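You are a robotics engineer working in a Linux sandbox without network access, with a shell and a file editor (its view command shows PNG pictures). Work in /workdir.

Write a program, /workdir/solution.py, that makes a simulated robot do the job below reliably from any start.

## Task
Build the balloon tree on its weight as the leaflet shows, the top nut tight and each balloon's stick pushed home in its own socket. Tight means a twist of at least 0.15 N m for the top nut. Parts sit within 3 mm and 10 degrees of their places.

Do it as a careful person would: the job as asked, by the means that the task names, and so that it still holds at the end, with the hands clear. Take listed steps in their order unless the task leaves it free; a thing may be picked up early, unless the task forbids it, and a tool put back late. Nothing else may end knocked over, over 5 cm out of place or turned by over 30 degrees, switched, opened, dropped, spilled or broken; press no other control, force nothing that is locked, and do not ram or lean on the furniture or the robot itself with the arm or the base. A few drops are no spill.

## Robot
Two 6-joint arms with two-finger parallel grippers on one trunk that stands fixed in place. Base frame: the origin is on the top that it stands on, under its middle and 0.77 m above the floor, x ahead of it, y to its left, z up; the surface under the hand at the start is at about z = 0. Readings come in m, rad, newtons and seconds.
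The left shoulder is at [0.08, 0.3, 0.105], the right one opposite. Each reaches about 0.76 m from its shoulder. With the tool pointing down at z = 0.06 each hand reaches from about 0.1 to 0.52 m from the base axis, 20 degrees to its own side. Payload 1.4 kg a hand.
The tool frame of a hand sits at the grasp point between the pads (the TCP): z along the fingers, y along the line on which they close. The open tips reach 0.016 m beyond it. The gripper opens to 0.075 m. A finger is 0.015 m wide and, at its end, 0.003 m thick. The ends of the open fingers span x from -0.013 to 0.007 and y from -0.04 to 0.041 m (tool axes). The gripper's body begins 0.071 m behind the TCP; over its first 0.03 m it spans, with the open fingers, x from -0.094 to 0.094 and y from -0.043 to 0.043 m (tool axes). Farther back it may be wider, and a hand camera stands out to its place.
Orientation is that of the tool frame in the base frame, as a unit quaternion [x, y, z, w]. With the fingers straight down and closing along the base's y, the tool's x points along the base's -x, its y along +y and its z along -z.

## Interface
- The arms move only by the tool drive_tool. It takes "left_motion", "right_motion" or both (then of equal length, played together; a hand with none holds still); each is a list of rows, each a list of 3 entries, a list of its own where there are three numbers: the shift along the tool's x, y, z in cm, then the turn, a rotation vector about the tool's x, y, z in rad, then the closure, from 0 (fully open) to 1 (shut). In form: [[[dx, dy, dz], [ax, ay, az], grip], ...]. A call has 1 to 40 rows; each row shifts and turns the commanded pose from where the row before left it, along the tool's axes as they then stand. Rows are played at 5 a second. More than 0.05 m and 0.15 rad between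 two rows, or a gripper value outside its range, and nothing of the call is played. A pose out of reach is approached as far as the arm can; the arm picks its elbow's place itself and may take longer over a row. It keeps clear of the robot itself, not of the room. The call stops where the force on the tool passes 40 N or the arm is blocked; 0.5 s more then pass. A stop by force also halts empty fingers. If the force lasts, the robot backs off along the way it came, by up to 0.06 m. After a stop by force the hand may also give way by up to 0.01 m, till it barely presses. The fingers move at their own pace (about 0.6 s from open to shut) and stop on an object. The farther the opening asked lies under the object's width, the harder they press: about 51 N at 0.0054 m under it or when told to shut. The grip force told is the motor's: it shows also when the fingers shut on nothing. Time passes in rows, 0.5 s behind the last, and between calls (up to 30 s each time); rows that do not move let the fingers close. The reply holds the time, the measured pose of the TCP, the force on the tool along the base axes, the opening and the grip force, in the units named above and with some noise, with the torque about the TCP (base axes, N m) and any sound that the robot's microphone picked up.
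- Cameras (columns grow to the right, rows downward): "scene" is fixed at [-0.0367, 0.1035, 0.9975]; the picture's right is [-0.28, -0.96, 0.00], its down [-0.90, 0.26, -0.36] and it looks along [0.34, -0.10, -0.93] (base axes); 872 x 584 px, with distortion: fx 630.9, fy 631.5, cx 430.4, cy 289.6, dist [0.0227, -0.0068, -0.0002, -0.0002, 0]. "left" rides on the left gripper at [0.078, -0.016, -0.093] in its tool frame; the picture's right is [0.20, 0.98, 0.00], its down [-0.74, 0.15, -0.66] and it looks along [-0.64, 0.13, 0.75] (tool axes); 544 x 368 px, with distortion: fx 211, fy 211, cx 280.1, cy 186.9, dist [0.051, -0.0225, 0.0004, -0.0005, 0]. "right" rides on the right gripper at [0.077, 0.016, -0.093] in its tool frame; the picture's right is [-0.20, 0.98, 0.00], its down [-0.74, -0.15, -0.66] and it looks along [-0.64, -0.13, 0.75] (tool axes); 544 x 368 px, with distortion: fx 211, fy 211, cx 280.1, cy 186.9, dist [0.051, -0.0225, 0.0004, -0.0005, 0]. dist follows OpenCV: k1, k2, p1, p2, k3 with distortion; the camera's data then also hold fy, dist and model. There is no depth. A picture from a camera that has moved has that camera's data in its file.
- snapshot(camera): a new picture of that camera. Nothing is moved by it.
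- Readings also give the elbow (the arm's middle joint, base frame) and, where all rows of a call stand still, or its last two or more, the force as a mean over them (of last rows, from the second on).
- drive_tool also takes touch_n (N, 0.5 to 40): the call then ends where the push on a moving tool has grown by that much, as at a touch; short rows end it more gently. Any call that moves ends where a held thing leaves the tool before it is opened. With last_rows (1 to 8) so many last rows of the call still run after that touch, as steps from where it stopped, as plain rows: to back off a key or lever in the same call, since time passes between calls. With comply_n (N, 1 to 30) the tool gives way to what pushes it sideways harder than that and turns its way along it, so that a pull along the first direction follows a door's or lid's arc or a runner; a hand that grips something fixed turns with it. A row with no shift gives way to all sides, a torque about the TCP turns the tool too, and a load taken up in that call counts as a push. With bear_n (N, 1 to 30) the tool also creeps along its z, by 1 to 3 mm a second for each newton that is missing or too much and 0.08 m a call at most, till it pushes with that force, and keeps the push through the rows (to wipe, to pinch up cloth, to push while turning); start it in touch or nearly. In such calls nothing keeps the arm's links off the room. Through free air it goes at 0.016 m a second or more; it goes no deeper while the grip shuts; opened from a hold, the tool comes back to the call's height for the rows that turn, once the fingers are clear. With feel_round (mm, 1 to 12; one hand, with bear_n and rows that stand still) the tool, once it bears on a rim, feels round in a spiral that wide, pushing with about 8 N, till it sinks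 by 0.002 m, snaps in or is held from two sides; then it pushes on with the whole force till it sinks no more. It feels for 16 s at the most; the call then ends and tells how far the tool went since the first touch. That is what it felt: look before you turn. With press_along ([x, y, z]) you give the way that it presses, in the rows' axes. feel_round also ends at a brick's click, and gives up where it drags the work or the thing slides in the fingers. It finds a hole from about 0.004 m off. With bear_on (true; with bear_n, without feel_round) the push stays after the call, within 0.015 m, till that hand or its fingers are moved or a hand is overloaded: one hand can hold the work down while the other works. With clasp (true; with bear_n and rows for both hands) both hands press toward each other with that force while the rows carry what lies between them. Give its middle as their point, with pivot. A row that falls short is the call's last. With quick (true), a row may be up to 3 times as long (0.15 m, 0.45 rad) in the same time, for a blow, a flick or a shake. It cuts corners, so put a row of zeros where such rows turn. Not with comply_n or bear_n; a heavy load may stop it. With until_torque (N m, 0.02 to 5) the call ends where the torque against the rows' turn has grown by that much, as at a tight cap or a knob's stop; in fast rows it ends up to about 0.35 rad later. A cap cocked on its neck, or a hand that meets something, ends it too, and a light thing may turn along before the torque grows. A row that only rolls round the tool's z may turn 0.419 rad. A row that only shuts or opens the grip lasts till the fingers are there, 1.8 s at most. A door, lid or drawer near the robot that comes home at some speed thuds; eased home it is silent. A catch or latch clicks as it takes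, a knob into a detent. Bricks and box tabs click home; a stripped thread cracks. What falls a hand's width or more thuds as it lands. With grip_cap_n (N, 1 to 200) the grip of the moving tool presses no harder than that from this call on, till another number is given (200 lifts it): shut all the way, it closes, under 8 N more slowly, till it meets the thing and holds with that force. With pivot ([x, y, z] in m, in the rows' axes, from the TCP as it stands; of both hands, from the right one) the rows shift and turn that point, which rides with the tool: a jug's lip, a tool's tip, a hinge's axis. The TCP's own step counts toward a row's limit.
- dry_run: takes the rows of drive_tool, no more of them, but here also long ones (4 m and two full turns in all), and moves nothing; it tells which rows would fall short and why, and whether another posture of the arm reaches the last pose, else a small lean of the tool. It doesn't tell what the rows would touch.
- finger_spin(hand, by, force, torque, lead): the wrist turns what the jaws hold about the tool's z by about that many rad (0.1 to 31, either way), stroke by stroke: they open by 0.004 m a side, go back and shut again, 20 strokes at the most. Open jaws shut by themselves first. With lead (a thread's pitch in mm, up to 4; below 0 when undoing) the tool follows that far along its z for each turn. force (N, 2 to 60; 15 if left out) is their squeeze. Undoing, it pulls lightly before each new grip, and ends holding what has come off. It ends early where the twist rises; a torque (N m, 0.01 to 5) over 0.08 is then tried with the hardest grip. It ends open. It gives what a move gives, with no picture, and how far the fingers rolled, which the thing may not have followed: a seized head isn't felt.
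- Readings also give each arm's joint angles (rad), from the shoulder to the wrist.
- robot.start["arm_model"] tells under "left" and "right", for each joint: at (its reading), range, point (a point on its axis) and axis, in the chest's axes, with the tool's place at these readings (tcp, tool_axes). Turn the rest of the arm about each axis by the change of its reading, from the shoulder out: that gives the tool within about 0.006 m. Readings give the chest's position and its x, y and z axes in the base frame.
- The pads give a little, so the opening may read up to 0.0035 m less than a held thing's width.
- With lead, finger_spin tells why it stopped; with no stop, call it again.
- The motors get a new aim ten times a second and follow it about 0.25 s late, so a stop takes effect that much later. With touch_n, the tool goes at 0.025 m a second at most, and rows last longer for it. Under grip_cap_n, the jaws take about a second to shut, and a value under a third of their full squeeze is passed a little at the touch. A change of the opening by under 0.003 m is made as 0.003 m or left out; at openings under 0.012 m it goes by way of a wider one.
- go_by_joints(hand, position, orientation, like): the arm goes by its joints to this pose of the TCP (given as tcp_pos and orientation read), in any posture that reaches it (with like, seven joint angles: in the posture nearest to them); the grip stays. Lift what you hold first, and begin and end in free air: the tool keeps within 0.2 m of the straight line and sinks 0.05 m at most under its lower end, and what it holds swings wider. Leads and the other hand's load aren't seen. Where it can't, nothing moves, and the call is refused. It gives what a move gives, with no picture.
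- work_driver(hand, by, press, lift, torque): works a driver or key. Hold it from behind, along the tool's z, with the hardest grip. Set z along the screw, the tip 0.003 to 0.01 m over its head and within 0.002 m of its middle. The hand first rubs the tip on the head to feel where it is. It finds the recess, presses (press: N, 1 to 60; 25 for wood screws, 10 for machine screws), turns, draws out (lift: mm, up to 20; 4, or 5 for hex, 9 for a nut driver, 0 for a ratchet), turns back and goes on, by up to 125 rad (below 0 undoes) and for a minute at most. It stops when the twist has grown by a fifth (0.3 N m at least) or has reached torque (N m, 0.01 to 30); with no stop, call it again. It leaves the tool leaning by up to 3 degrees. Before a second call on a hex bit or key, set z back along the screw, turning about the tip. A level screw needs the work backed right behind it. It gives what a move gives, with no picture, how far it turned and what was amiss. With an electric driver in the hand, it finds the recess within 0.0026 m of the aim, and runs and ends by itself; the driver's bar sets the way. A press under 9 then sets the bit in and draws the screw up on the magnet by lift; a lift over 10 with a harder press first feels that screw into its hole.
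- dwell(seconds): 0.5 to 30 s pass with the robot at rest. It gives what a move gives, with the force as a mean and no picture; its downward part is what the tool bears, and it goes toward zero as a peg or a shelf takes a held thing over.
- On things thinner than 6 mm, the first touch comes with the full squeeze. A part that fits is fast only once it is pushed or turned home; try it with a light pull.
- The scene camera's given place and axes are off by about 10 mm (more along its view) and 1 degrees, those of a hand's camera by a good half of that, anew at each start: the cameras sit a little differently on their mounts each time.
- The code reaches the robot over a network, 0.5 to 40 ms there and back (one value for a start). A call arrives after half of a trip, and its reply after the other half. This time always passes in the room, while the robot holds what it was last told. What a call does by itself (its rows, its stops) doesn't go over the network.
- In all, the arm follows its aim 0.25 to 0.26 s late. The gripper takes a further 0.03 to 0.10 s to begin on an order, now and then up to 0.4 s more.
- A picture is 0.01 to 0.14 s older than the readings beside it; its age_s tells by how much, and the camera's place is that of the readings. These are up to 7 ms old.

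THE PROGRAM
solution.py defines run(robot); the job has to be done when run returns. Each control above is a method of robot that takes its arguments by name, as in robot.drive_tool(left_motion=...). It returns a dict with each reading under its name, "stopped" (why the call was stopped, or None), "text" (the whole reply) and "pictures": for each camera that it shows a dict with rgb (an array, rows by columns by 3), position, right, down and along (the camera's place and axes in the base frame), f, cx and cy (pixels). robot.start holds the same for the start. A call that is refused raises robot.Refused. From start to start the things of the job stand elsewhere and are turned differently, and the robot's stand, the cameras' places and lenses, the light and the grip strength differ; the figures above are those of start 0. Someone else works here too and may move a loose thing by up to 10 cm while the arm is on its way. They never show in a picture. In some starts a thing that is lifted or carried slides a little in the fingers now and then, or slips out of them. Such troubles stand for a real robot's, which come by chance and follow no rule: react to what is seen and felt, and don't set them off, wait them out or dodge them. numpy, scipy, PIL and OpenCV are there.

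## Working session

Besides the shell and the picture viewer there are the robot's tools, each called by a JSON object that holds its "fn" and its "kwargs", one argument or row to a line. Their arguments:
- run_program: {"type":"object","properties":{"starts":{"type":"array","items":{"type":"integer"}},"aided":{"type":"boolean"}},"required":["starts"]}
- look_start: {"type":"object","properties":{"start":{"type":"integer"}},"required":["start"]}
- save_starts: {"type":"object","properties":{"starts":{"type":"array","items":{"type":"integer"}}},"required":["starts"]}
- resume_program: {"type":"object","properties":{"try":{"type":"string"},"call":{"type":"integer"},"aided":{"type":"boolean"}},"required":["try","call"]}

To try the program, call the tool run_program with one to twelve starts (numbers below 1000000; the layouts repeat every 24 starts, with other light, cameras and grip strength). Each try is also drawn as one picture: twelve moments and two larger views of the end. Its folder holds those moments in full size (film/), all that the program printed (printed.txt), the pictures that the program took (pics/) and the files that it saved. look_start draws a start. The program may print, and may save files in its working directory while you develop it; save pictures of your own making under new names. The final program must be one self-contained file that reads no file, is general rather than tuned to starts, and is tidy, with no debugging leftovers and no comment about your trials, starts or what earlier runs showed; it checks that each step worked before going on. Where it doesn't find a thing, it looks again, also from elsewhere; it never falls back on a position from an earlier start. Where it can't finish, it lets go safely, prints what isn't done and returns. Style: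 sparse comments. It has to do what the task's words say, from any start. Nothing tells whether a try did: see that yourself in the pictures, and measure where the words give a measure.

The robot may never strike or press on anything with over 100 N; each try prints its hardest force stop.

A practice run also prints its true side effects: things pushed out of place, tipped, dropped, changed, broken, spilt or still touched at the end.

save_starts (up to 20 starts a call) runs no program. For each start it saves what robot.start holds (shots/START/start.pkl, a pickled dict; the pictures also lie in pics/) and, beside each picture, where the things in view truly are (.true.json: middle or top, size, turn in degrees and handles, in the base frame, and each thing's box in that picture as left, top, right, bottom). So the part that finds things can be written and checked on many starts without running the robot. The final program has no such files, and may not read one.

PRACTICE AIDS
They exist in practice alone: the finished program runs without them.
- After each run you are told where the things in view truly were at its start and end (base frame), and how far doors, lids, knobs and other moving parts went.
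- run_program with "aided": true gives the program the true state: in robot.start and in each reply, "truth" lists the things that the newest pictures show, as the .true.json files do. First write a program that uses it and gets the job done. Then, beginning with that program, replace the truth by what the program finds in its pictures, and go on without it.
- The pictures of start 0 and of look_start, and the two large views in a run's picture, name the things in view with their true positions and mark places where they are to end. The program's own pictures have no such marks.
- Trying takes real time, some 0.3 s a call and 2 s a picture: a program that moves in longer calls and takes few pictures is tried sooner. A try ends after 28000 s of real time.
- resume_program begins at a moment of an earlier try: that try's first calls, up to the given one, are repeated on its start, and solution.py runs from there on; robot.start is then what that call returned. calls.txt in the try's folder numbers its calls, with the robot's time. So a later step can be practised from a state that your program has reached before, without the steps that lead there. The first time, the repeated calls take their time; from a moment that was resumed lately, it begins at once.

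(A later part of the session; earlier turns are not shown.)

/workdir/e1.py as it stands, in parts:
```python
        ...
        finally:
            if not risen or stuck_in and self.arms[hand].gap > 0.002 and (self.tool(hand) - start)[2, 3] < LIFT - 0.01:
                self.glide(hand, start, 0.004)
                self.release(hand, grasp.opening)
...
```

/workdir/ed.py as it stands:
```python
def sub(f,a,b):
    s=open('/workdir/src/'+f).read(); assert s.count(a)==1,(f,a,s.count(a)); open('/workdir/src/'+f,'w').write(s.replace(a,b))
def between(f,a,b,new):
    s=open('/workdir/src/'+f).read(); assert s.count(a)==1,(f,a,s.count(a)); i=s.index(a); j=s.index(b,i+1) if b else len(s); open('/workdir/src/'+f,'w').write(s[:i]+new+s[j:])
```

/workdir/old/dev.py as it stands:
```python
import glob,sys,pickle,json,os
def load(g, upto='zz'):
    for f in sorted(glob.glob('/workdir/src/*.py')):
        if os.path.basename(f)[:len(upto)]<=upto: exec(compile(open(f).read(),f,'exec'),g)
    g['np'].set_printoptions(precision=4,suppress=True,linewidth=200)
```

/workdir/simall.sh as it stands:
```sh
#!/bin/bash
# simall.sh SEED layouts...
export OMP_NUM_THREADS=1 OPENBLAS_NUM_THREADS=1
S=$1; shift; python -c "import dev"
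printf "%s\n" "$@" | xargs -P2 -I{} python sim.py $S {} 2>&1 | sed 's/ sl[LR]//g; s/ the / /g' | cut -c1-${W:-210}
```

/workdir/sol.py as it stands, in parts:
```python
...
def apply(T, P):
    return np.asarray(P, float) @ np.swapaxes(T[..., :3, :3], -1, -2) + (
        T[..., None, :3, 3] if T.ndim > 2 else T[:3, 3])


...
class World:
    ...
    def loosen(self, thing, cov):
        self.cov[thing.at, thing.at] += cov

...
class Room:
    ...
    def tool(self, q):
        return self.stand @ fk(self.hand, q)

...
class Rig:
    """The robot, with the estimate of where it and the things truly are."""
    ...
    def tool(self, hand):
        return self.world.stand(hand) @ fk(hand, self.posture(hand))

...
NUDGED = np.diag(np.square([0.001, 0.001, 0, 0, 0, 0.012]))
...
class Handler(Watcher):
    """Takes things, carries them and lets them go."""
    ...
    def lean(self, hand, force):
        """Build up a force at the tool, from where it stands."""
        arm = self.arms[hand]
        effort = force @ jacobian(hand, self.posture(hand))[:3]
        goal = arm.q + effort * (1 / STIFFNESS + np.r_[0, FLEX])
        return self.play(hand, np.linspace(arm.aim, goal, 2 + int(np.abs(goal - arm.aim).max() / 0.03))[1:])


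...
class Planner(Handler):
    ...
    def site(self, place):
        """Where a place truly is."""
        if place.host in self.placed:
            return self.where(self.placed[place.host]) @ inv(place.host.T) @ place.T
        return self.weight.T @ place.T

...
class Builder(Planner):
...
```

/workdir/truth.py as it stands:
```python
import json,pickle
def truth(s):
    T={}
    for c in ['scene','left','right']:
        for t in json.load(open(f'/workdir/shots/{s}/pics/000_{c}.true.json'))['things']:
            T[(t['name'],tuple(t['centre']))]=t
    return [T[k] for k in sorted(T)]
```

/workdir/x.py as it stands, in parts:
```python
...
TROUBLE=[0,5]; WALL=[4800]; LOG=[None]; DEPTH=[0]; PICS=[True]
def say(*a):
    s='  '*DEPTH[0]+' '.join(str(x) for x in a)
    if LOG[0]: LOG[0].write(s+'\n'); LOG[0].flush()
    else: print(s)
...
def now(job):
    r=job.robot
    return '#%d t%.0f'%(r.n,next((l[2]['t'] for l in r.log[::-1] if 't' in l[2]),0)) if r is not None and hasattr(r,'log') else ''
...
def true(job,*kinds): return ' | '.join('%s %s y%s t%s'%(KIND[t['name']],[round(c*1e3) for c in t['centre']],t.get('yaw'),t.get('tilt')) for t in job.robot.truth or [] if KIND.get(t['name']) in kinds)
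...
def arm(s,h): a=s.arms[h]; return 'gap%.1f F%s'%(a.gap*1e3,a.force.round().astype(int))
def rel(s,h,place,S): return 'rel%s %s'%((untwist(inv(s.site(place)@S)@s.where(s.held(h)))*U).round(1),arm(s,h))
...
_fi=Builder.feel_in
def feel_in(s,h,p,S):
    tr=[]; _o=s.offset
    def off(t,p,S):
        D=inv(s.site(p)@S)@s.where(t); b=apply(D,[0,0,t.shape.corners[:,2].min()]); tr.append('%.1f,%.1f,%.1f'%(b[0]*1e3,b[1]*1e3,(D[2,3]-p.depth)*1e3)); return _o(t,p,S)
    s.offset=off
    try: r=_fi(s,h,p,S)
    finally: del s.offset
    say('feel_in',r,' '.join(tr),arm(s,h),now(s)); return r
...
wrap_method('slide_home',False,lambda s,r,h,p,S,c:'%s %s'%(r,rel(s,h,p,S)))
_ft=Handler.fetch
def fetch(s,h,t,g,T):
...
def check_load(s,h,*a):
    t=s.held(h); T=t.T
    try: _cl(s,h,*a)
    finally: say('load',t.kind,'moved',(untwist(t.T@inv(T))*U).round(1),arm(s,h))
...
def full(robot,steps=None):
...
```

```bash
cd /workdir; sed -i "s#'/workdir/src/'+f#'/workdir/src/'+f.replace('.py','')+'.py'#g" ed.py; python e1.py; cat > e2.py <<'E'
from ed import *
sub('k_job','''            if not risen or stuck_in and self.arms[hand].gap > 0.002 and (self.tool(hand) - start)[2, 3] < LIFT - 0.01:
''','''            weighed_down = self.arms[hand].gap > 0.002 and (self.tool(hand) - start)[2, 3] < LIFT - 0.01
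            if not risen or stuck_in and weighed_down and (slab.seen < 20 or slab.agreement < 0.3):
''')
E
python e2.py; cat sim.py
```

```text
"""Kinematic dry run of the whole plan on a layout's true poses."""
from x import *
import x
from truth import truth
def poses(s):
    fn='/workdir/shots/%d/poses.pkl'%s
    if os.path.exists(fn): return pickle.load(open(fn,'rb'))
    st=pickle.load(open('/workdir/shots/%d/start.pkl'%s,'rb')); shots=[Shot(c,p,None) for c,p in st['pictures'].items()]
    for x in shots: x.blank([])
    out=[]; seen=[]
    for t in sum([truth(k) for k in (s,s+24) if k<40],[]):
        k=KIND.get(t['name']) or ('leaflet' if 'leaflet' in t['name'] else None); c=np.array(t['centre'])
        if not k or any(k==a and norm(c-b)<.02 for a,b in seen): continue
        seen.append((k,c)); y,tl=np.radians([t['yaw'],t.get('tilt') or 0]); sh=SHAPES[k]
        if k in('weight','block','board','leaflet'): out.append((k,pose(rz(y),c*[1,1,0]))); continue
        Rs=[rz(y)] if tl<.2 else [rz(y+a)@rx(tl) for a in ((0,PI) if k in BALLOONS else (0,PI/2,PI,-PI/2))]
        Ts=np.array([pose(R,c-R@sh.middle) for R in Rs]); G=brick(*[np.linspace(-.02,.02,7)]*2,[0])
        out.append((k,Ts[np.argmax([colour_score(sh,pose(None,G)@T,shots).max() for T in Ts])]))
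    out.sort(key=lambda o:(['block','board','weight','leaflet']+[o[0]]).index(o[0])); pickle.dump(out,open(fn,'wb')); return out
class Fake:
    Refused=KeyError
    def __init__(s,st): s.start,s.n,s.log,s.truth=st,0,[],None
class Eye: pass
class Sim(Builder):
    def __init__(s,n,seed=0):
        super().__init__(Fake(pickle.load(open('/workdir/shots/%d/start.pkl'%n,'rb')))); r=np.random.default_rng(n+100*seed)
        for h in HANDS: s.world.error[h][:6]=r.normal(size=6)*.022; s.arms[h].q=s.arms[h].aim=PARK
        for k,T in poses(n): s.world.add(k,T,np.zeros(6)).sure=True
        if not s.parts(['leaflet']): s.world.add('leaflet',pose(rz(-PI/2),[.64,-.06,0]),np.zeros(6))
        s.block,s.board,s.weight,s.leaflet=[s.parts([k])[0] for k in('block','board','weight','leaflet')]; s.hops=0; s.ev=[]
    def play(s,h,aims,**o): s.robot.n+=1; return {'stopped':None,h+'_wrist_torque':[0,0,0]}
    def follow(s,h,path,force=None,**o):
        a=s.arms[h]; q=np.array(path[-1]); a.q=a.aim=q-Stance(h,q,a.way,0).terms@s.world.error[h]; return s.play(h,[])
    def servo(s,h,goal,*a,**k): s.follow(h,[s.room(h).solve(goal)[0]])
    def set_gap(s,h,gap,**o):
        s.arms[h].gap=gap if gap else s.width; return s.arms[h].gap
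    def grip(s,h,t,g,*a): s.width=g.width-.001; super().grip(h,t,g,*a)
    def snap(s,c): e=Eye(); e.C=s.tool(c)@s.world.mount[c] if c in HANDS else np.eye(4); return e
    def study(s,shots,things): return []
    def check_load(s,*a): pass
    def relax(s,h): pass
    def locate(s,b): return False
    def take_stock(s): pass
    def run_nut(s,h,t): s.placed[TOP_NUT].T=TOP_NUT.T; return True
    def hand_over(s,*a): s.ev.append('h'); super().hand_over(*a)
    def set_down(s,h,*a,**k):
        t=s.held(h); s.ev.append('DOWN:'+t.kind); super().set_down(h,*a,**k); p=apply(t.T,heart_of(t.kind)); s.ev.append('z%.0f'%(p[2]*1e3))
        if t.kind in BALLOONS: R=rz(heading(t.T[:3,2])+PI/2)@rx(np.radians(83)); t.T=pose(R,[*(p-R@heart_of(t.kind))[:2],.003])
        else: t.T=max(at_rest(t.kind,p,[]),key=lambda T:T[:3,2]@t.T[:3,2])
    def examine(s,t): t.sure=True
    def put(s,h,p): super().put(h,p); s.ev.append(p.kind[:2]+h[0].upper()+'~'*bool(s.any_spin)+'!'*bool(s.tries>20))
    def advance(s):
        if any(not t.parent for t in s.parts()): s.robot,r=None,s.robot; pickle.dump(s,open('/workdir/simlog/%s.pkl'%s.tag,'wb')); s.robot=r
        return x._adv(s)
    def recover(s):
        s.ev.append('SETBACK'); s.nset=getattr(s,'nset',0)+1
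        if s.nset>1: raise RuntimeError('setbacks')
        x._rec(s)
if __name__=='__main__':
    import io,contextlib
    os.makedirs('simlog',exist_ok=True); seed=int(sys.argv[1])
    for n in map(int,sys.argv[2:]):
        LOG[0]=open('simlog/%d_%d.txt'%(n,seed),'w'); t0=time.process_time(); j=Sim(n,seed); j.tag='%d_%d'%(n,seed); miss=j.missing(); out=io.StringIO()
        try:
            with contextlib.redirect_stdout(out): j.build()
        except RuntimeError: pass
        except Exception: j.ev.append(traceback.format_exc()[-400:])
        print(n,miss or '',short(j.weight.T)[:-4],'%.0f'%np.degrees(heading(j.weight.T[:3,0])),' '.join(j.ev),'|',' / '.join(dict.fromkeys(out.getvalue().replace('Setback: ','').split('\n'))),'cpu%.0f'%(time.process_time()-t0),flush=True)
```

```bash
cd /workdir; export OMP_NUM_THREADS=1 OPENBLAS_NUM_THREADS=1; python - <<'E'
s=open('x.py').read()
s=s.replace('def feel_in(s,h,p,S):','def feel_in(s,h,p,S,mouth):').replace('def off(t,p,S):','def off(t,p,S,*a):').replace('(D[2,3]-p.depth)*1e3)); return _o(t,p,S)','(D[2,3]-mouth)*1e3)); return _o(t,p,S,*a)').replace('try: r=_fi(s,h,p,S)','try: r=_fi(s,h,p,S,mouth)')
s=s.replace("_ft=Handler.fetch","""_do=Handler.draw_out
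def draw_out(s,h,foot,depth):
    n=s.robot.n; T=s.tool(h); r=_do(s,h,foot,depth); say('draw_out',r,'steps',s.robot.n-n,((apply(s.tool(h),foot)-apply(T,foot))*1e3).round(1),arm(s,h),now(s)); return r
Handler.draw_out=draw_out
_sf=Rig.set_free_gap
def set_free_gap(s,h,gap):
    n=s.robot.n; T=s.tool(h)
    try: _sf(s,h,gap)
    except Setback as e: say('!! %s (in set_free_gap) %s'%(e,now(s))); e.told=1; raise
    if s.robot.n>n+1: say('backed off',h,((s.tool(h)-T)[:3,3]*1e3).round(),now(s))
Rig.set_free_gap=set_free_gap
_rx=Rig.relax
def relax(s,h):
    q={k:a.q for k,a in s.arms.items()}; _rx(s,h); d=[np.abs(a.q-q[k]).max() for k,a in s.arms.items()]
    if max(d)>.012: say('relax moved',h,np.round(d,3),now(s))
Rig.relax=relax
_ft=Handler.fetch""")
open('x.py','w').write(s)
s=open('sim.py').read()
s=s.replace("    def relax(s,h): pass\n","    def relax(s,h): pass\n    def draw_out(s,*a): return True\n")
open('sim.py','w').write(s)
E
./simall.sh 3 0 1 2 3; grep -c "backed off" simlog/[0-3]_3.txt; grep -h "backed off" simlog/[0-1]_3.txt
```

```text
1  [243  37  21 h boL huR huR nuR puL h puR h stR teL h piR h piR h h teL |  cpu35
0  [260 -40  -0 h boL huR DOWN:sleeve z13 huR nuR puR stL h puR piR h teL h piR h h teL~ |  cpu55
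2  [252  28  -9 boR huL huR nuR puR stL h puR teL piR h piR h h teL |  cpu32
3  [180 -20  150 boR huL huL nuR puL h puR h h stL teR piL teR piL |  cpu32
simlog/0_3.txt:0
simlog/1_3.txt:0
simlog/2_3.txt:0
simlog/3_3.txt:0
```

```bash
cd /workdir; cat > exp3.py <<'E'
from x import *
import x
_sh=Builder.slide_home
def slide_home(s,h,p,S,c):
    r=_sh(s,h,p,S,c)
    if r and p.kind=='purple' and s.arms[h].gap<.008 and not getattr(s,'pushed',0) and int(os.getcwd().split('start')[-1])%2==0:
        s.pushed=1; axis=(s.site(p)@S)[:3,2]
        for f in (8,14,20,26,26,0):
            s.lean(h,-f*axis); say('PUSH',f,rel(s,h,p,S),now(s))
        s.world.loosen(s.weight,9*NUDGED); s.check_load(h,c); say('PUSH after',rel(s,h,p,S),true(s,'purple','weight'))
    return r
Builder.slide_home=slide_home
def run(robot):
    TROUBLE[1]=8; WALL[0]=4200; full(robot)
E
```

```text
(no output)
```

{"fn": "run_program", "kwargs": {
  "starts": [10,11,12,13,14,15,16,17,18,19],
  "aided": true
}}

```text
start 10: the program ran to its end; ended at 445 s after 265 calls; force stops 0; side effects: none; picture: runs/039_start10/film.png
truly, at the start (base frame, m): balloon weight middle [0.267, -0.015, 0.064], turned -16.0 degrees; pegged bow middle [0.29, -0.327, 0.02], turned -113.0 degrees; spacer sleeve middle [0.354, -0.354, 0.011], turned -9.0 degrees; four-socket hub middle [0.402, -0.183, 0.032], turned -95.0 degrees; spacer sleeve middle [0.396, -0.075, 0.012], turned -121.0 degrees; two-socket hub middle [0.316, -0.175, 0.031], turned -95.0 degrees; pink heart balloon middle [0.247, 0.294, 0.073], turned -84.0 degrees; pink heart balloon middle [0.328, 0.159, 0.073], turned -84.0 degrees; teal round balloon middle [0.178, 0.25, 0.076], turned -89.0 degrees; teal round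 balloon middle [0.399, 0.201, 0.076], turned -86.0 degrees; purple heart balloon middle [0.19, 0.143, 0.073], turned -83.0 degrees; purple heart balloon middle [0.321, 0.264, 0.073], turned -95.0 degrees; gold star balloon middle [0.387, 0.308, 0.07], turned -84.0 degrees; top nut middle [0.24, -0.191, 0.031], turned 11.0 degrees; hub board middle [0.324, -0.213, 0.009], turned -95.0 degrees; balloon block middle [0.287, 0.225, 0.011], turned -84.0 degrees
truly, at the end (base frame, m): balloon weight middle [0.267, -0.015, 0.064], turned -16.0 degrees; pegged bow middle [0.29, -0.327, 0.02], turned -113.0 degrees; spacer sleeve middle [0.354, -0.354, 0.011], turned -9.0 degrees; four-socket hub middle [0.402, -0.183, 0.032], turned -95.0 degrees; spacer sleeve middle [0.396, -0.075, 0.012], turned -121.0 degrees; two-socket hub middle [0.316, -0.175, 0.031], turned -95.0 degrees; pink heart balloon middle [0.247, 0.294, 0.073], turned -84.0 degrees; pink heart balloon middle [0.328, 0.159, 0.073], turned -84.0 degrees; teal round balloon middle [0.399, 0.201, 0.076], turned -86.0 degrees; purple heart balloon middle [0.19, 0.143, 0.073], turned -83.0 degrees; purple heart balloon middle [0.321, 0.264, 0.073], turned -95.0 degrees; gold star balloon middle [0.387, 0.308, 0.07], turned -84.0 degrees; top nut middle [0.24, -0.191, 0.031], turned 11.0 degrees; hub board middle [0.324, -0.213, 0.009], turned -95.0 degrees; balloon tree leaflet middle [0.594, -0.153, 0.133], turned -98.0 degrees; balloon block middle [0.287, 0.225, 0.011], turned -84.0 degrees
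Setback: the weight is not where it was
Setback: the weight is not where it was
Setback: the weight is not where it was
Setback: the weight is not where it was
Setback: the weight is not where it was
Setback: the weight is not where it was
Setback: the weight is not where it was
Setback: the weight is not where it was
Setback: the weight is not where it was
    if TROUBLE[0]>TROUBLE[1]: raise RuntimeError('too many setbacks')
                              ^^^^^^^^^^^^^^^^^^^^^^^^^^^^^^^^^^^^^^^
RuntimeError: too many setbacks

start 11: the program ran to its end; ended at 1350 s after 920 calls; force stops 0; side effects: none; picture: runs/039_start11/film.png
truly, at the start (base frame, m): balloon weight middle [0.297, -0.041, 0.064], turned 10.0 degrees; pegged bow middle [0.261, -0.378, 0.02], turned 120.0 degrees; spacer sleeve middle [0.334, -0.327, 0.03], turned 45.0 degrees; four-socket hub middle [0.392, -0.231, 0.032], turned -90.0 degrees; spacer sleeve middle [0.372, -0.166, 0.011], turned -6.0 degrees; two-socket hub middle [0.298, -0.21, 0.031], turned -122.0 degrees; pink heart balloon middle [0.265, 0.268, 0.073], turned -91.0 degrees; pink heart balloon middle [0.335, 0.125, 0.073], turned -91.0 degrees; teal round balloon middle [0.194, 0.233, 0.076], turned -91.0 degrees; teal round balloon middle [0.409, 0.156, 0.076], turned -91.0 degrees; purple heart balloon middle [0.191, 0.126, 0.073], turned -91.0 degrees; purple heart balloon middle [0.337, 0.232, 0.073], turned -91.0 degrees; gold star balloon middle [0.412, 0.261, 0.034], turned 177.0 degrees; top nut middle [0.237, -0.23, 0.035], turned -90.0 degrees; hub board middle [0.317, -0.267, 0.009], turned -90.0 degrees; balloon block middle [0.303, 0.196, 0.011], turned -91.0 degrees
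truly, at the end (base frame, m): balloon weight middle [0.222, -0.044, 0.064], turned -30.0 degrees; pegged bow middle [0.198, -0.086, 0.042], turned 150.0 degrees; spacer sleeve middle [0.222, -0.043, 0.046], turned 170.0 degrees; four-socket hub middle [0.222, -0.044, 0.072], turned -30.0 degrees; spacer sleeve middle [0.223, -0.043, 0.087], turned 12.0 degrees; two-socket hub middle [0.222, -0.044, 0.111], turned -32.0 degrees; pink heart balloon middle [0.241, -0.115, 0.109], turned 170.0 degrees; pink heart balloon middle [0.151, -0.062, 0.109], turned -52.0 degrees; teal round balloon middle [0.203, 0.03, 0.111], turned -9.0 degrees; teal round balloon middle [0.296, -0.024, 0.111], turned -52.0 degrees; purple heart balloon middle [0.275, -0.077, 0.161], turned 126.0 degrees; purple heart balloon middle [0.171, -0.01, 0.162], turned 151.0 degrees; gold star balloon middle [0.224, -0.042, 0.198], turned 150.0 degrees; top nut middle [0.222, -0.044, 0.134], turned 174.0 degrees; hub board middle [0.317, -0.267, 0.009], turned -90.0 degrees; hair roller middle [0.25, -0.804, 0.133], turned 180.0 degrees
Setback: it found no way there; nothing moved
Setback: it found no way there; nothing moved
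Setback: it found no way there; nothing moved
undone [] #920 t1350 cpu 99 rss 297

start 12: the program ran to its end; ended at 1480 s after 1012 calls; force stops 0; side effects: none; picture: runs/039_start12/film.png
truly, at the start (base frame, m): balloon weight middle [0.311, -0.032, 0.064], turned -1.0 degrees; pegged bow middle [0.233, -0.28, 0.025], turned -93.0 degrees; spacer sleeve middle [0.346, -0.281, 0.03], turned 26.0 degrees; four-socket hub middle [0.387, -0.205, 0.032], turned -93.0 degrees; spacer sleeve middle [0.427, -0.021, 0.012], turned -157.0 degrees; two-socket hub middle [0.301, -0.201, 0.031], turned -93.0 degrees; pink heart balloon middle [0.274, 0.315, 0.073], turned -91.0 degrees; pink heart balloon middle [0.344, 0.172, 0.073], turned -90.0 degrees; teal round balloon middle [0.152, 0.281, 0.012], turned -21.0 degrees; teal round balloon middle [0.417, 0.204, 0.076], turned -89.0 degrees; purple heart balloon middle [0.213, 0.113, 0.021], turned -75.0 degrees; purple heart balloon middle [0.346, 0.281, 0.073], turned -91.0 degrees; gold star balloon middle [0.419, 0.312, 0.07], turned -12.0 degrees; top nut middle [0.258, -0.213, 0.031], turned -67.0 degrees; balloon block middle [0.312, 0.243, 0.011], turned -91.0 degrees; hub board middle [0.311, -0.239, 0.009], turned -93.0 degrees
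truly, at the end (base frame, m): balloon weight middle [0.326, -0.055, 0.064], turned -14.0 degrees; pegged bow middle [0.315, -0.101, 0.042], turned -131.0 degrees; four-socket hub middle [0.326, -0.055, 0.072], turned -105.0 degrees; two-socket hub middle [0.326, -0.055, 0.111], turned 164.0 degrees; pink heart balloon middle [0.263, -0.092, 0.109], turned -37.0 degrees; pink heart balloon middle [0.364, -0.118, 0.109], turned -172.0 degrees; teal round balloon middle [0.287, 0.011, 0.111], turned -172.0 degrees; teal round balloon middle [0.393, -0.016, 0.111], turned -37.0 degrees; purple heart balloon middle [0.386, -0.072, 0.161], turned 142.0 degrees; purple heart balloon middle [0.266, -0.038, 0.161], turned -38.0 degrees; gold star balloon middle [0.324, -0.052, 0.198], turned -13.0 degrees; top nut middle [0.326, -0.055, 0.134], turned 161.0 degrees; hair roller middle [0.25, -0.754, 0.133], turned -180.0 degrees; hair roller middle [0.3, -0.754, 0.133], turned -180.0 degrees; hair roller middle [0.35, -0.754, 0.133], turned -180.0 degrees; hub board middle [0.31, -0.239, 0.009], turned -93.0 degrees
Setback: the teal is jammed in the block
Setback: it found no way there; nothing moved
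undone [] #1012 t1480 cpu 103 rss 288

start 13: the program ran to its end; ended at 1721 s after 1236 calls; force stops 0; side effects: none; picture: runs/039_start13/film.png
truly, at the start (base frame, m): balloon weight middle [0.362, -0.001, 0.064], turned -37.0 degrees; pegged bow middle [0.23, -0.263, 0.025], turned -90.0 degrees; spacer sleeve middle [0.22, -0.322, 0.012], turned -40.0 degrees; four-socket hub middle [0.38, -0.181, 0.032], turned -90.0 degrees; spacer sleeve middle [0.475, -0.264, 0.012], turned 161.0 degrees; two-socket hub middle [0.262, -0.163, 0.031], turned 70.0 degrees; pink heart balloon middle [0.272, 0.318, 0.073], turned -90.0 degrees; pink heart balloon middle [0.344, 0.176, 0.073], turned -90.0 degrees; teal round balloon middle [0.154, 0.299, 0.012], turned 23.0 degrees; teal round balloon middle [0.416, 0.209, 0.076], turned -89.0 degrees; purple heart balloon middle [0.2, 0.175, 0.073], turned -90.0 degrees; purple heart balloon middle [0.348, 0.282, 0.073], turned -93.0 degrees; gold star balloon middle [0.412, 0.3, 0.034], turned 77.0 degrees; top nut middle [0.295, -0.33, 0.013], turned -77.0 degrees; balloon block middle [0.31, 0.246, 0.011], turned -90.0 degrees; hub board middle [0.305, -0.218, 0.009], turned -90.0 degrees
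truly, at the end (base frame, m): balloon weight middle [0.29, 0.02, 0.064], turned -29.0 degrees; pegged bow middle [0.267, -0.022, 0.042], turned -32.0 degrees; spacer sleeve middle [0.29, 0.02, 0.087], turned -48.0 degrees; four-socket hub middle [0.29, 0.02, 0.072], turned -120.0 degrees; spacer sleeve middle [0.29, 0.021, 0.046], turned -169.0 degrees; two-socket hub middle [0.29, 0.02, 0.111], turned 148.0 degrees; pink heart balloon middle [0.309, -0.051, 0.109], turned 172.0 degrees; pink heart balloon middle [0.219, 0.003, 0.11], turned -41.0 degrees; teal round balloon middle [0.154, 0.299, 0.012], turned 23.0 degrees; teal round balloon middle [0.271, 0.094, 0.111], turned 172.0 degrees; purple heart balloon middle [0.237, 0.054, 0.161], turned -11.0 degrees; purple heart balloon middle [0.342, -0.013, 0.161], turned 126.0 degrees; gold star balloon middle [0.289, 0.02, 0.198], turned 150.0 degrees; top nut middle [0.29, 0.02, 0.134], turned -60.0 degrees; balloon block middle [0.308, 0.24, 0.011], turned -93.0 degrees; handbag hook middle [-0.04, 0.497, 0.004], turned -90.0 degrees
truly, parts that move: white drawer unit top drawer slides from 0 (shut) to 250 (open) mm: 0 at the start, 0 to 0 on the way, 0 at the end
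Setback: it found no way there; nothing moved
Setback: it found no way there; nothing moved
Setback: it found no way there; nothing moved
Setback: the pink is jammed in the block
Setback: the teal is jammed in the block
Setback: the teal is jammed in the block
Setback: the fingers did not shut on the teal
Setback: the right arm was held up
Setback: the right arm was held up
Setback: the fingers did not shut on the teal
Setback: the fingers did not shut on the teal
Setback: no way was found to bring the right teal balloon in
    if TROUBLE[0]>TROUBLE[1]: raise RuntimeError('too many setbacks')
                              ^^^^^^^^^^^^^^^^^^^^^^^^^^^^^^^^^^^^^^^
RuntimeError: too many setbacks

start 14: the program ran to its end; ended at 455 s after 237 calls; force stops 0; side effects: wj sleeve0 is still touched; picture: runs/039_start14/film.png
truly, at the start (base frame, m): balloon weight middle [0.256, -0.021, 0.064], turned 106.0 degrees; pegged bow middle [0.255, -0.328, 0.02], turned 36.0 degrees; spacer sleeve middle [0.305, -0.263, 0.03], turned -90.0 degrees; four-socket hub middle [0.38, -0.181, 0.032], turned -90.0 degrees; spacer sleeve middle [0.391, -0.118, 0.012], turned -7.0 degrees; two-socket hub middle [0.294, -0.181, 0.031], turned -90.0 degrees; pink heart balloon middle [0.271, 0.317, 0.073], turned -91.0 degrees; pink heart balloon middle [0.343, 0.174, 0.073], turned -90.0 degrees; teal round balloon middle [0.182, 0.66, 0.014], turned 11.0 degrees; teal round balloon middle [0.425, -0.055, 0.012], turned -167.0 degrees; purple heart balloon middle [0.2, 0.175, 0.073], turned -90.0 degrees; purple heart balloon middle [0.343, 0.283, 0.073], turned -90.0 degrees; gold star balloon middle [0.418, 0.318, 0.07], turned -88.0 degrees; top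 nut middle [0.225, -0.181, 0.035], turned -90.0 degrees; balloon block middle [0.309, 0.246, 0.011], turned -90.0 degrees; hub board middle [0.305, -0.218, 0.009], turned -90.0 degrees
truly, at the end (base frame, m): balloon weight middle [0.172, 0.028, 0.064], turned 106.0 degrees; pegged bow middle [0.255, -0.328, 0.02], turned 36.0 degrees; spacer sleeve middle [0.191, 0.036, 0.15], turned -52.0 degrees; four-socket hub middle [0.38, -0.181, 0.032], turned -90.0 degrees; spacer sleeve middle [0.391, -0.118, 0.012], turned -7.0 degrees; two-socket hub middle [0.294, -0.181, 0.031], turned -90.0 degrees; pink heart balloon middle [0.271, 0.317, 0.073], turned -91.0 degrees; pink heart balloon middle [0.343, 0.174, 0.073], turned -90.0 degrees; teal round balloon middle [0.182, 0.66, 0.014], turned 11.0 degrees; teal round balloon middle [0.425, -0.055, 0.012], turned -167.0 degrees; purple heart balloon middle [0.2, 0.175, 0.073], turned -90.0 degrees; purple heart balloon middle [0.343, 0.283, 0.073], turned -90.0 degrees; top nut middle [0.225, -0.181, 0.035], turned -90.0 degrees; balloon block middle [0.309, 0.246, 0.011], turned -90.0 degrees; hub board middle [0.305, -0.218, 0.009], turned -90.0 degrees; balloon tree leaflet middle [0.594, -0.152, 0.133], turned -76.0 degrees
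truly, parts that move: white drawer unit top drawer slides from 0 (shut) to 250 (open) mm: 0 at the start, 0 to 0 on the way, 0 at the end; white drawer unit middle drawer slides from 0 (shut) to 250 (open) mm: -0 at the start, -0 to -0 on the way, -0 at the end
Setback: the weight is not where it was
Setback: the left arm was held up
Setback: the weight is not where it was
Setback: the left arm was held up
Setback: the left arm was held up
Setback: the left arm was held up
Setback: the weight is not where it was
Setback: the left arm was held up
Setback: the weight is not where it was
    if TROUBLE[0]>TROUBLE[1]: raise RuntimeError('too many setbacks')
                              ^^^^^^^^^^^^^^^^^^^^^^^^^^^^^^^^^^^^^^^
RuntimeError: too many setbacks

start 15: the program ran to its end; ended at 1554 s after 1063 calls; force stops 0; side effects: none; picture: runs/039_start15/film.png
truly, at the start (base frame, m): balloon weight middle [0.317, -0.02, 0.064], turned -1.0 degrees; pegged bow middle [0.24, -0.28, 0.025], turned -93.0 degrees; spacer sleeve middle [0.346, -0.29, 0.03], turned -82.0 degrees; four-socket hub middle [0.393, -0.205, 0.032], turned -93.0 degrees; spacer sleeve middle [0.411, -0.051, 0.012], turned -173.0 degrees; two-socket hub middle [0.316, -0.221, 0.031], turned -126.0 degrees; pink heart balloon middle [0.272, 0.318, 0.073], turned -91.0 degrees; pink heart balloon middle [0.344, 0.176, 0.073], turned -90.0 degrees; teal round balloon middle [0.199, 0.283, 0.076], turned -90.0 degrees; teal round balloon middle [0.416, 0.21, 0.076], turned -88.0 degrees; purple heart balloon middle [0.13, 0.048, 0.02], turned -56.0 degrees; purple heart balloon middle [0.344, 0.284, 0.073], turned -90.0 degrees; gold star balloon middle [0.365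, 0.316, 0.034], turned 53.0 degrees; top nut middle [0.327, -0.341, 0.013], turned -109.0 degrees; hub board middle [0.317, -0.239, 0.009], turned -93.0 degrees; balloon block middle [0.31, 0.246, 0.011], turned -90.0 degrees
truly, at the end (base frame, m): balloon weight middle [0.289, -0.037, 0.064], turned -12.0 degrees; four-socket hub middle [0.289, -0.037, 0.072], turned -106.0 degrees; spacer sleeve middle [0.289, -0.036, 0.087], turned -175.0 degrees; two-socket hub middle [0.289, -0.037, 0.111], turned -15.0 degrees; pink heart balloon middle [0.224, -0.072, 0.109], turned -38.0 degrees; pink heart balloon middle [0.325, -0.101, 0.109], turned -174.0 degrees; teal round balloon middle [0.356, 0.001, 0.111], turned -37.0 degrees; teal round balloon middle [0.252, 0.031, 0.111], turned -174.0 degrees; purple heart balloon middle [0.348, -0.053, 0.162], turned -11.0 degrees; purple heart balloon middle [0.229, -0.02, 0.162], turned 170.0 degrees; gold star balloon middle [0.289, -0.036, 0.198], turned -12.0 degrees; top nut middle [0.289, -0.037, 0.134], turned -87.0 degrees; hair roller middle [0.25, -0.754, 0.133], turned -180.0 degrees; hair roller middle [0.3, -0.754, 0.133], turned -180.0 degrees; hair roller middle [0.35, -0.754, 0.133], turned -180.0 degrees; balloon block middle [0.316, 0.246, 0.011], turned -91.0 degrees
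Setback: the sleeve is not where it was
Setback: it found no way there; nothing moved
Setback: it found no way there; nothing moved
undone [] #1063 t1554 cpu 106 rss 280

start 16: the program ran to its end; ended at 1603 s after 1107 calls; force stops 0; side effects: none; picture: runs/039_start16/film.png
truly, at the start (base frame, m): balloon weight middle [0.32, -0.019, 0.064], turned -179.0 degrees; pegged bow middle [0.229, -0.301, 0.025], turned -88.0 degrees; spacer sleeve middle [0.275, -0.352, 0.012], turned 127.0 degrees; four-socket hub middle [0.375, -0.213, 0.032], turned -88.0 degrees; spacer sleeve middle [0.433, -0.323, 0.012], turned 11.0 degrees; two-socket hub middle [0.289, -0.216, 0.031], turned -88.0 degrees; pink heart balloon middle [0.271, 0.275, 0.073], turned -79.0 degrees; pink heart balloon middle [0.361, 0.146, 0.073], turned -79.0 degrees; teal round balloon middle [0.43, 0.193, 0.076], turned -76.0 degrees; purple heart balloon middle [0.131, 0.097, 0.011], turned -63.0 degrees; purple heart balloon middle [0.347, 0.254, 0.073], turned -83.0 degrees; gold star balloon middle [0.412, 0.298, 0.07], turned -60.0 degrees; top nut middle [0.22, -0.219, 0.035], turned -88.0 degrees; hub board middle [0.302, -0.253, 0.009], turned -88.0 degrees; balloon block middle [0.316, 0.21, 0.011], turned -80.0 degrees; balloon tree leaflet middle [0.614, -0.067, 0.133], turned -83.0 degrees
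truly, at the end (base frame, m): balloon weight middle [0.243, -0.057, 0.064], turned -179.0 degrees; pegged bow middle [0.241, -0.01, 0.042], turned -175.0 degrees; spacer sleeve middle [0.243, -0.058, 0.046], turned 127.0 degrees; four-socket hub middle [0.243, -0.057, 0.072], turned 0.0 degrees; spacer sleeve middle [0.243, -0.057, 0.087], turned 26.0 degrees; two-socket hub middle [0.243, -0.058, 0.111], turned 178.0 degrees; pink heart balloon middle [0.191, -0.005, 0.109], turned -159.0 degrees; pink heart balloon middle [0.295, -0.005, 0.109], turned -22.0 degrees; teal round balloon middle [0.297, -0.111, 0.111], turned -158.0 degrees; teal round balloon middle [0.189, -0.112, 0.111], turned -22.0 degrees; purple heart balloon middle [0.305, -0.06, 0.161], turned 20.0 degrees; purple heart balloon middle [0.181, -0.055, 0.161], turned 167.0 degrees; gold star balloon middle [0.24, -0.058, 0.198], turned -179.0 degrees; top nut middle [0.243, -0.057, 0.134], turned -177.0 degrees; hair roller middle [0.25, -0.754, 0.133], turned -180.0 degrees; hair roller middle [0.3, -0.754, 0.133], turned -180.0 degrees
truly, parts that move: sand satin eyeshadow palette lid turns from 0 (shut) to 115 (open) degrees: -0 at the start, -0 to -0 on the way, -0 at the end
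Setback: the fingers did not shut on the sleeve
Setback: the purple has slid in the fingers
Setback: the star is jammed in the block
undone [] #1107 t1603 cpu 113 rss 295

start 17: the program ran to its end; ended at 1144 s after 881 calls; force stops 0; side effects: wj tree bow is still touched; picture: runs/039_start17/film.png
truly, at the start (base frame, m): balloon weight middle [0.312, 0.009, 0.064], turned -91.0 degrees; pegged bow middle [0.333, -0.323, 0.017], turned -6.0 degrees; spacer sleeve middle [0.294, -0.174, 0.03], turned -9.0 degrees; four-socket hub middle [0.38, -0.181, 0.032], turned -90.0 degrees; spacer sleeve middle [0.44, -0.125, 0.012], turned -157.0 degrees; two-socket hub middle [0.211, -0.339, 0.014], turned 151.0 degrees; pink heart balloon middle [0.269, 0.309, 0.073], turned -90.0 degrees; pink heart balloon middle [0.342, 0.167, 0.073], turned -90.0 degrees; teal round balloon middle [0.198, 0.273, 0.076], turned -90.0 degrees; teal round balloon middle [0.492, -0.059, 0.014], turned 6.0 degrees; purple heart balloon middle [0.198, 0.166, 0.073], turned -90.0 degrees; purple heart balloon middle [0.341, 0.275, 0.073], turned -90.0 degrees; gold star balloon middle [0.415, 0.309, 0.07], turned -88.0 degrees; top nut middle [0.285, -0.224, 0.031], turned 86.0 degrees; balloon block middle [0.308, 0.237, 0.011], turned -90.0 degrees; hub board middle [0.305, -0.218, 0.009], turned -90.0 degrees
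truly, at the end (base frame, m): balloon weight middle [0.199, 0.017, 0.064], turned -3.0 degrees; pegged bow middle [0.198, -0.032, 0.071], turned 27.0 degrees; spacer sleeve middle [0.199, 0.017, 0.047], turned -13.0 degrees; four-socket hub middle [0.38, -0.181, 0.032], turned -90.0 degrees; spacer sleeve middle [0.44, -0.125, 0.012], turned -157.0 degrees; two-socket hub middle [0.211, -0.339, 0.014], turned 151.0 degrees; pink heart balloon middle [0.269, 0.309, 0.073], turned -90.0 degrees; pink heart balloon middle [0.342, 0.167, 0.073], turned -90.0 degrees; teal round balloon middle [0.198, 0.273, 0.076], turned -90.0 degrees; teal round balloon middle [0.492, -0.059, 0.014], turned 6.0 degrees; purple heart balloon middle [0.198, 0.166, 0.073], turned -90.0 degrees; purple heart balloon middle [0.341, 0.275, 0.073], turned -90.0 degrees; gold star balloon middle [0.415, 0.309, 0.07], turned -88.0 degrees; top nut middle [0.285, -0.224, 0.031], turned 86.0 degrees; hub board middle [0.305, -0.218, 0.009], turned -90.0 degrees; balloon block middle [0.308, 0.237, 0.011], turned -90.0 degrees
Setback: the bow does not go in
Setback: the bow does not go in
Setback: the bow does not go in
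Setback: the bow does not go in
Setback: the bow does not go in
Setback: the bow does not go in
Setback: the bow does not go in
Setback: the bow does not go in
Setback: the bow does not go in
    if TROUBLE[0]>TROUBLE[1]: raise RuntimeError('too many setbacks')
                              ^^^^^^^^^^^^^^^^^^^^^^^^^^^^^^^^^^^^^^^
RuntimeError: too many setbacks

start 18: the program ran to its end; ended at 1533 s after 1079 calls; force stops 0; side effects: none; picture: runs/039_start18/film.png
truly, at the start (base frame, m): balloon weight middle [0.3, 0.014, 0.064], turned 169.0 degrees; pegged bow middle [0.23, -0.263, 0.025], turned -90.0 degrees; spacer sleeve middle [0.331, -0.326, 0.012], turned -163.0 degrees; four-socket hub middle [0.38, -0.181, 0.032], turned -90.0 degrees; spacer sleeve middle [0.429, -0.061, 0.012], turned 125.0 degrees; two-socket hub middle [0.292, -0.14, 0.031], turned -7.0 degrees; pink heart balloon middle [0.269, 0.316, 0.073], turned -90.0 degrees; pink heart balloon middle [0.342, 0.176, 0.073], turned -90.0 degrees; teal round balloon middle [0.197, 0.282, 0.076], turned -90.0 degrees; teal round balloon middle [0.517, -0.041, 0.012], turned 31.0 degrees; purple heart balloon middle [0.169, 0.139, 0.021], turned -22.0 degrees; purple heart balloon middle [0.341, 0.283, 0.073], turned -90.0 degrees; gold star balloon middle [0.417, 0.317, 0.07], turned -87.0 degrees; top nut middle [0.29, -0.212, 0.031], turned 90.0 degrees; hub board middle [0.305, -0.218, 0.009], turned -90.0 degrees; balloon block middle [0.308, 0.246, 0.011], turned -90.0 degrees
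truly, at the end (base frame, m): balloon weight middle [0.297, -0.031, 0.064], turned 176.0 degrees; pegged bow middle [0.3, 0.017, 0.042], turned 158.0 degrees; four-socket hub middle [0.297, -0.03, 0.072], turned -5.0 degrees; two-socket hub middle [0.297, -0.031, 0.111], turned -7.0 degrees; pink heart balloon middle [0.249, 0.026, 0.109], turned 18.0 degrees; pink heart balloon middle [0.353, 0.018, 0.109], turned -27.0 degrees; teal round balloon middle [0.347, -0.088, 0.111], turned -162.0 degrees; teal round balloon middle [0.239, -0.08, 0.111], turned 153.0 degrees; purple heart balloon middle [0.358, -0.037, 0.162], turned -1.0 degrees; purple heart balloon middle [0.235, -0.024, 0.161], turned -28.0 degrees; gold star balloon middle [0.294, -0.031, 0.198], turned 4.0 degrees; top nut middle [0.297, -0.031, 0.134], turned 177.0 degrees; hair roller middle [0.25, -0.754, 0.133], turned -180.0 degrees; hair roller middle [0.3, -0.754, 0.133], turned -180.0 degrees; hair roller middle [0.35, -0.754, 0.133], turned -180.0 degrees; balloon block middle [0.308, 0.246, 0.011], turned -90.0 degrees
truly, parts that move: white drawer unit top drawer slides from 0 (shut) to 250 (open) mm: 0 at the start, 0 to 0 on the way, 0 at the end
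Setback: the weight is not where it was
Setback: the teal is jammed in the block
Setback: it found no way there; nothing moved
undone [] #1079 t1533 cpu 119 rss 284

start 19: the program ran to its end; ended at 1682 s after 1199 calls; force stops 0; side effects: none; picture: runs/039_start19/film.png
truly, at the start (base frame, m): balloon weight middle [0.245, -0.05, 0.064], turned -78.0 degrees; pegged bow middle [0.224, -0.373, 0.02], turned 64.0 degrees; spacer sleeve middle [0.287, -0.352, 0.03], turned -160.0 degrees; four-socket hub middle [0.38, -0.231, 0.032], turned -90.0 degrees; spacer sleeve middle [0.408, -0.12, 0.012], turned 153.0 degrees; two-socket hub middle [0.294, -0.231, 0.031], turned -90.0 degrees; pink heart balloon middle [0.271, 0.266, 0.073], turned -90.0 degrees; pink heart balloon middle [0.344, 0.125, 0.073], turned -90.0 degrees; teal round balloon middle [0.2, 0.233, 0.076], turned -90.0 degrees; teal round balloon middle [0.386, -0.118, 0.013], turned 29.0 degrees; purple heart balloon middle [0.199, 0.125, 0.073], turned -90.0 degrees; purple heart balloon middle [0.344, 0.233, 0.073], turned -90.0 degrees; gold star balloon middle [0.362, 0.272, 0.034], turned 73.0 degrees; top nut middle [0.229, -0.284, 0.031], turned 86.0 degrees; hub board middle [0.305, -0.268, 0.009], turned -90.0 degrees; balloon block middle [0.31, 0.196, 0.011], turned -90.0 degrees
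truly, at the end (base frame, m): balloon weight middle [0.229, -0.044, 0.064], turned -30.0 degrees; pegged bow middle [0.205, -0.086, 0.042], turned 148.0 degrees; spacer sleeve middle [0.228, -0.044, 0.046], turned -159.0 degrees; four-socket hub middle [0.228, -0.044, 0.072], turned -32.0 degrees; spacer sleeve middle [0.229, -0.044, 0.087], turned -156.0 degrees; two-socket hub middle [0.229, -0.044, 0.111], turned -33.0 degrees; pink heart balloon middle [0.157, -0.061, 0.109], turned -54.0 degrees; pink heart balloon middle [0.246, -0.116, 0.109], turned 170.0 degrees; teal round balloon middle [0.211, 0.03, 0.111], turned -9.0 degrees; teal round balloon middle [0.303, -0.027, 0.111], turned 126.0 degrees; purple heart balloon middle [0.176, -0.01, 0.161], turned 168.0 degrees; purple heart balloon middle [0.28, -0.078, 0.162], turned -28.0 degrees; gold star balloon middle [0.231, -0.041, 0.198], turned -31.0 degrees; top nut middle [0.229, -0.044, 0.134], turned -168.0 degrees; hub board middle [0.305, -0.268, 0.009], turned -90.0 degrees; hair roller middle [0.25, -0.804, 0.133], turned -180.0 degrees
Setback: the weight is not where it was
Setback: the weight is not where it was
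Setback: the weight is not where it was
Setback: it found no way there; nothing moved
Setback: it found no way there; nothing moved
Setback: the bow does not go in
Setback: the fingers did not shut on the purple
undone [] #1199 t1682 cpu 128 rss 295
```

```bash
cd /workdir; grep -h -A1 "PUSH" runs/039_start*/log.txt | grep -v "look\|^--" | cut -c1-190 | head -44
```

```text
  PUSH 8 rel[ 0.7  0.2 -2.2  0.1 -0.6  0.1] gap4.2 F[ 4 -2  5] #673 t1020
  PUSH 14 rel[ 1.1  1.3 -4.5  0.4 -1.  -0. ] gap4.2 F[ 7 -2 12] #674 t1021
  PUSH 20 rel[ 1.3  2.8 -8.5  0.7 -1.6 -0.2] gap4.2 F[10 -1 16] #675 t1022
    #676 drive_tool: stopped in row 4 (right hand): the arm was blocked; the commanded pose is now the measured one | stops so far: 1 / stopped in row 4 (right hand): the arm was blocked; th
  PUSH 26 rel[ 1.1  0.8 -2.6  0.1 -0.6  0.1] gap4.2 F[ 1 -1  4] #676 t1024
    #677 drive_tool: stopped in row 16 (right hand): the arm was blocked; the commanded pose is now the measured one | stops so far: 2 / stopped in row 16 (right hand): the arm was blocked; 
  PUSH 26 rel[ 1.   0.5 -2.4  0.  -0.5  0.2] gap4.2 F[ 1 -2  4] #677 t1028
    #678 drive_tool: None | stops so far: 2
  PUSH 0 rel[ 0.6  0.  -1.3 -0.1 -0.2  0.2] gap4.2 F[ 1 -1  3] #678 t1029
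  PUSH after rel[-0.1 -0.5  0.6 -0.8 -0.3  0.1] gap4.2 F[ 1 -1  3] weight [325, -53, 64] y-14.0 t0 | purple [382, -71, 163] y162.0 t32 | purple [266, -36, 162] y-18.0 t35
    #681 drive_tool: None | stops so far: 2
  PUSH 8 rel[ 1.2  0.7 -2.  -0.  -0.5  0.1] gap4.7 F[-2 -1  9] #687 t1074
  PUSH 14 rel[ 1.8  1.4 -4.2  0.4 -0.6  0.3] gap4.7 F[-7 -1 11] #688 t1076
  PUSH 20 rel[-0.2  2.3 -9.4  1.2 -0.2  0.2] gap4.7 F[-8 -2 17] #689 t1077
  PUSH 26 rel[  0.3   3.  -11.5   1.6  -0.3   0.4] gap4.7 F[-14   0  21] #690 t1078
    #691 drive_tool: stopped in row 1 (left hand): the arm was blocked; the commanded pose is now the measured one | stops so far: 1 / stopped in row 1 (left hand): the arm was blocked; the 
  PUSH 26 rel[ 1.7  1.4 -3.  -0.  -0.8  0.3] gap4.7 F[-3  2  4] #691 t1080
    #692 drive_tool: None | stops so far: 1
  PUSH 0 rel[ 1.4  0.8 -1.4 -0.5 -0.7  0.1] gap4.7 F[-3  2  2] #692 t1080
  PUSH after rel[ 0.3  0.3  0.3 -0.5 -0.9 -0.1] gap4.7 F[-3  2  2] weight [243, -57, 64] y-179.0 t0 | purple [131, 97, 11] y-63.0 t83 | purple [184, -55, 163] y176.0 t32
    #695 drive_tool: None | stops so far: 1
  PUSH 8 rel[-0.3 -1.1 -1.2 -0.8 -0.5  0.3] gap4.6 F[ 5 -1  8] #650 t978
    #651 drive_tool: stopped in row 5 (left hand): the arm was blocked; the commanded pose is now the measured one | stops so far: 1 / stopped in row 5 (left hand): the arm was blocked; the 
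  PUSH 14 rel[-0.2 -1.4  0.1 -0.9 -0.8  0.3] gap4.6 F[2 0 1] #651 t980
    #652 drive_tool: stopped in row 14 (left hand): the arm was blocked; the commanded pose is now the measured one | stops so far: 2 / stopped in row 14 (left hand): the arm was blocked; th
  PUSH 20 rel[-0.9 -0.4 -2.5 -0.7 -0.4  0.4] gap4.6 F[ 5 -3  1] #652 t983
    #653 drive_tool: stopped in row 18 (left hand): the arm was blocked; the commanded pose is now the measured one | stops so far: 3 / stopped in row 18 (left hand): the arm was blocked; th
  PUSH 26 rel[-7.2  1.8 -6.2 -0.3  0.1 -0.2] gap4.6 F[-2  5  5] #653 t988
    #654 drive_tool: stopped in row 18 (left hand): the arm was blocked; the commanded pose is now the measured one | stops so far: 4 / stopped in row 18 (left hand): the arm was blocked; th
  PUSH 26 rel[-11.6   3.3 -10.8   0.2   1.1  -0.7] gap4.6 F[0 2 4] #654 t993
    #655 drive_tool: None | stops so far: 4
  PUSH 0 rel[-11.7   2.   -7.4  -0.1   0.3  -1. ] gap4.6 F[-3  4  5] #655 t993
```

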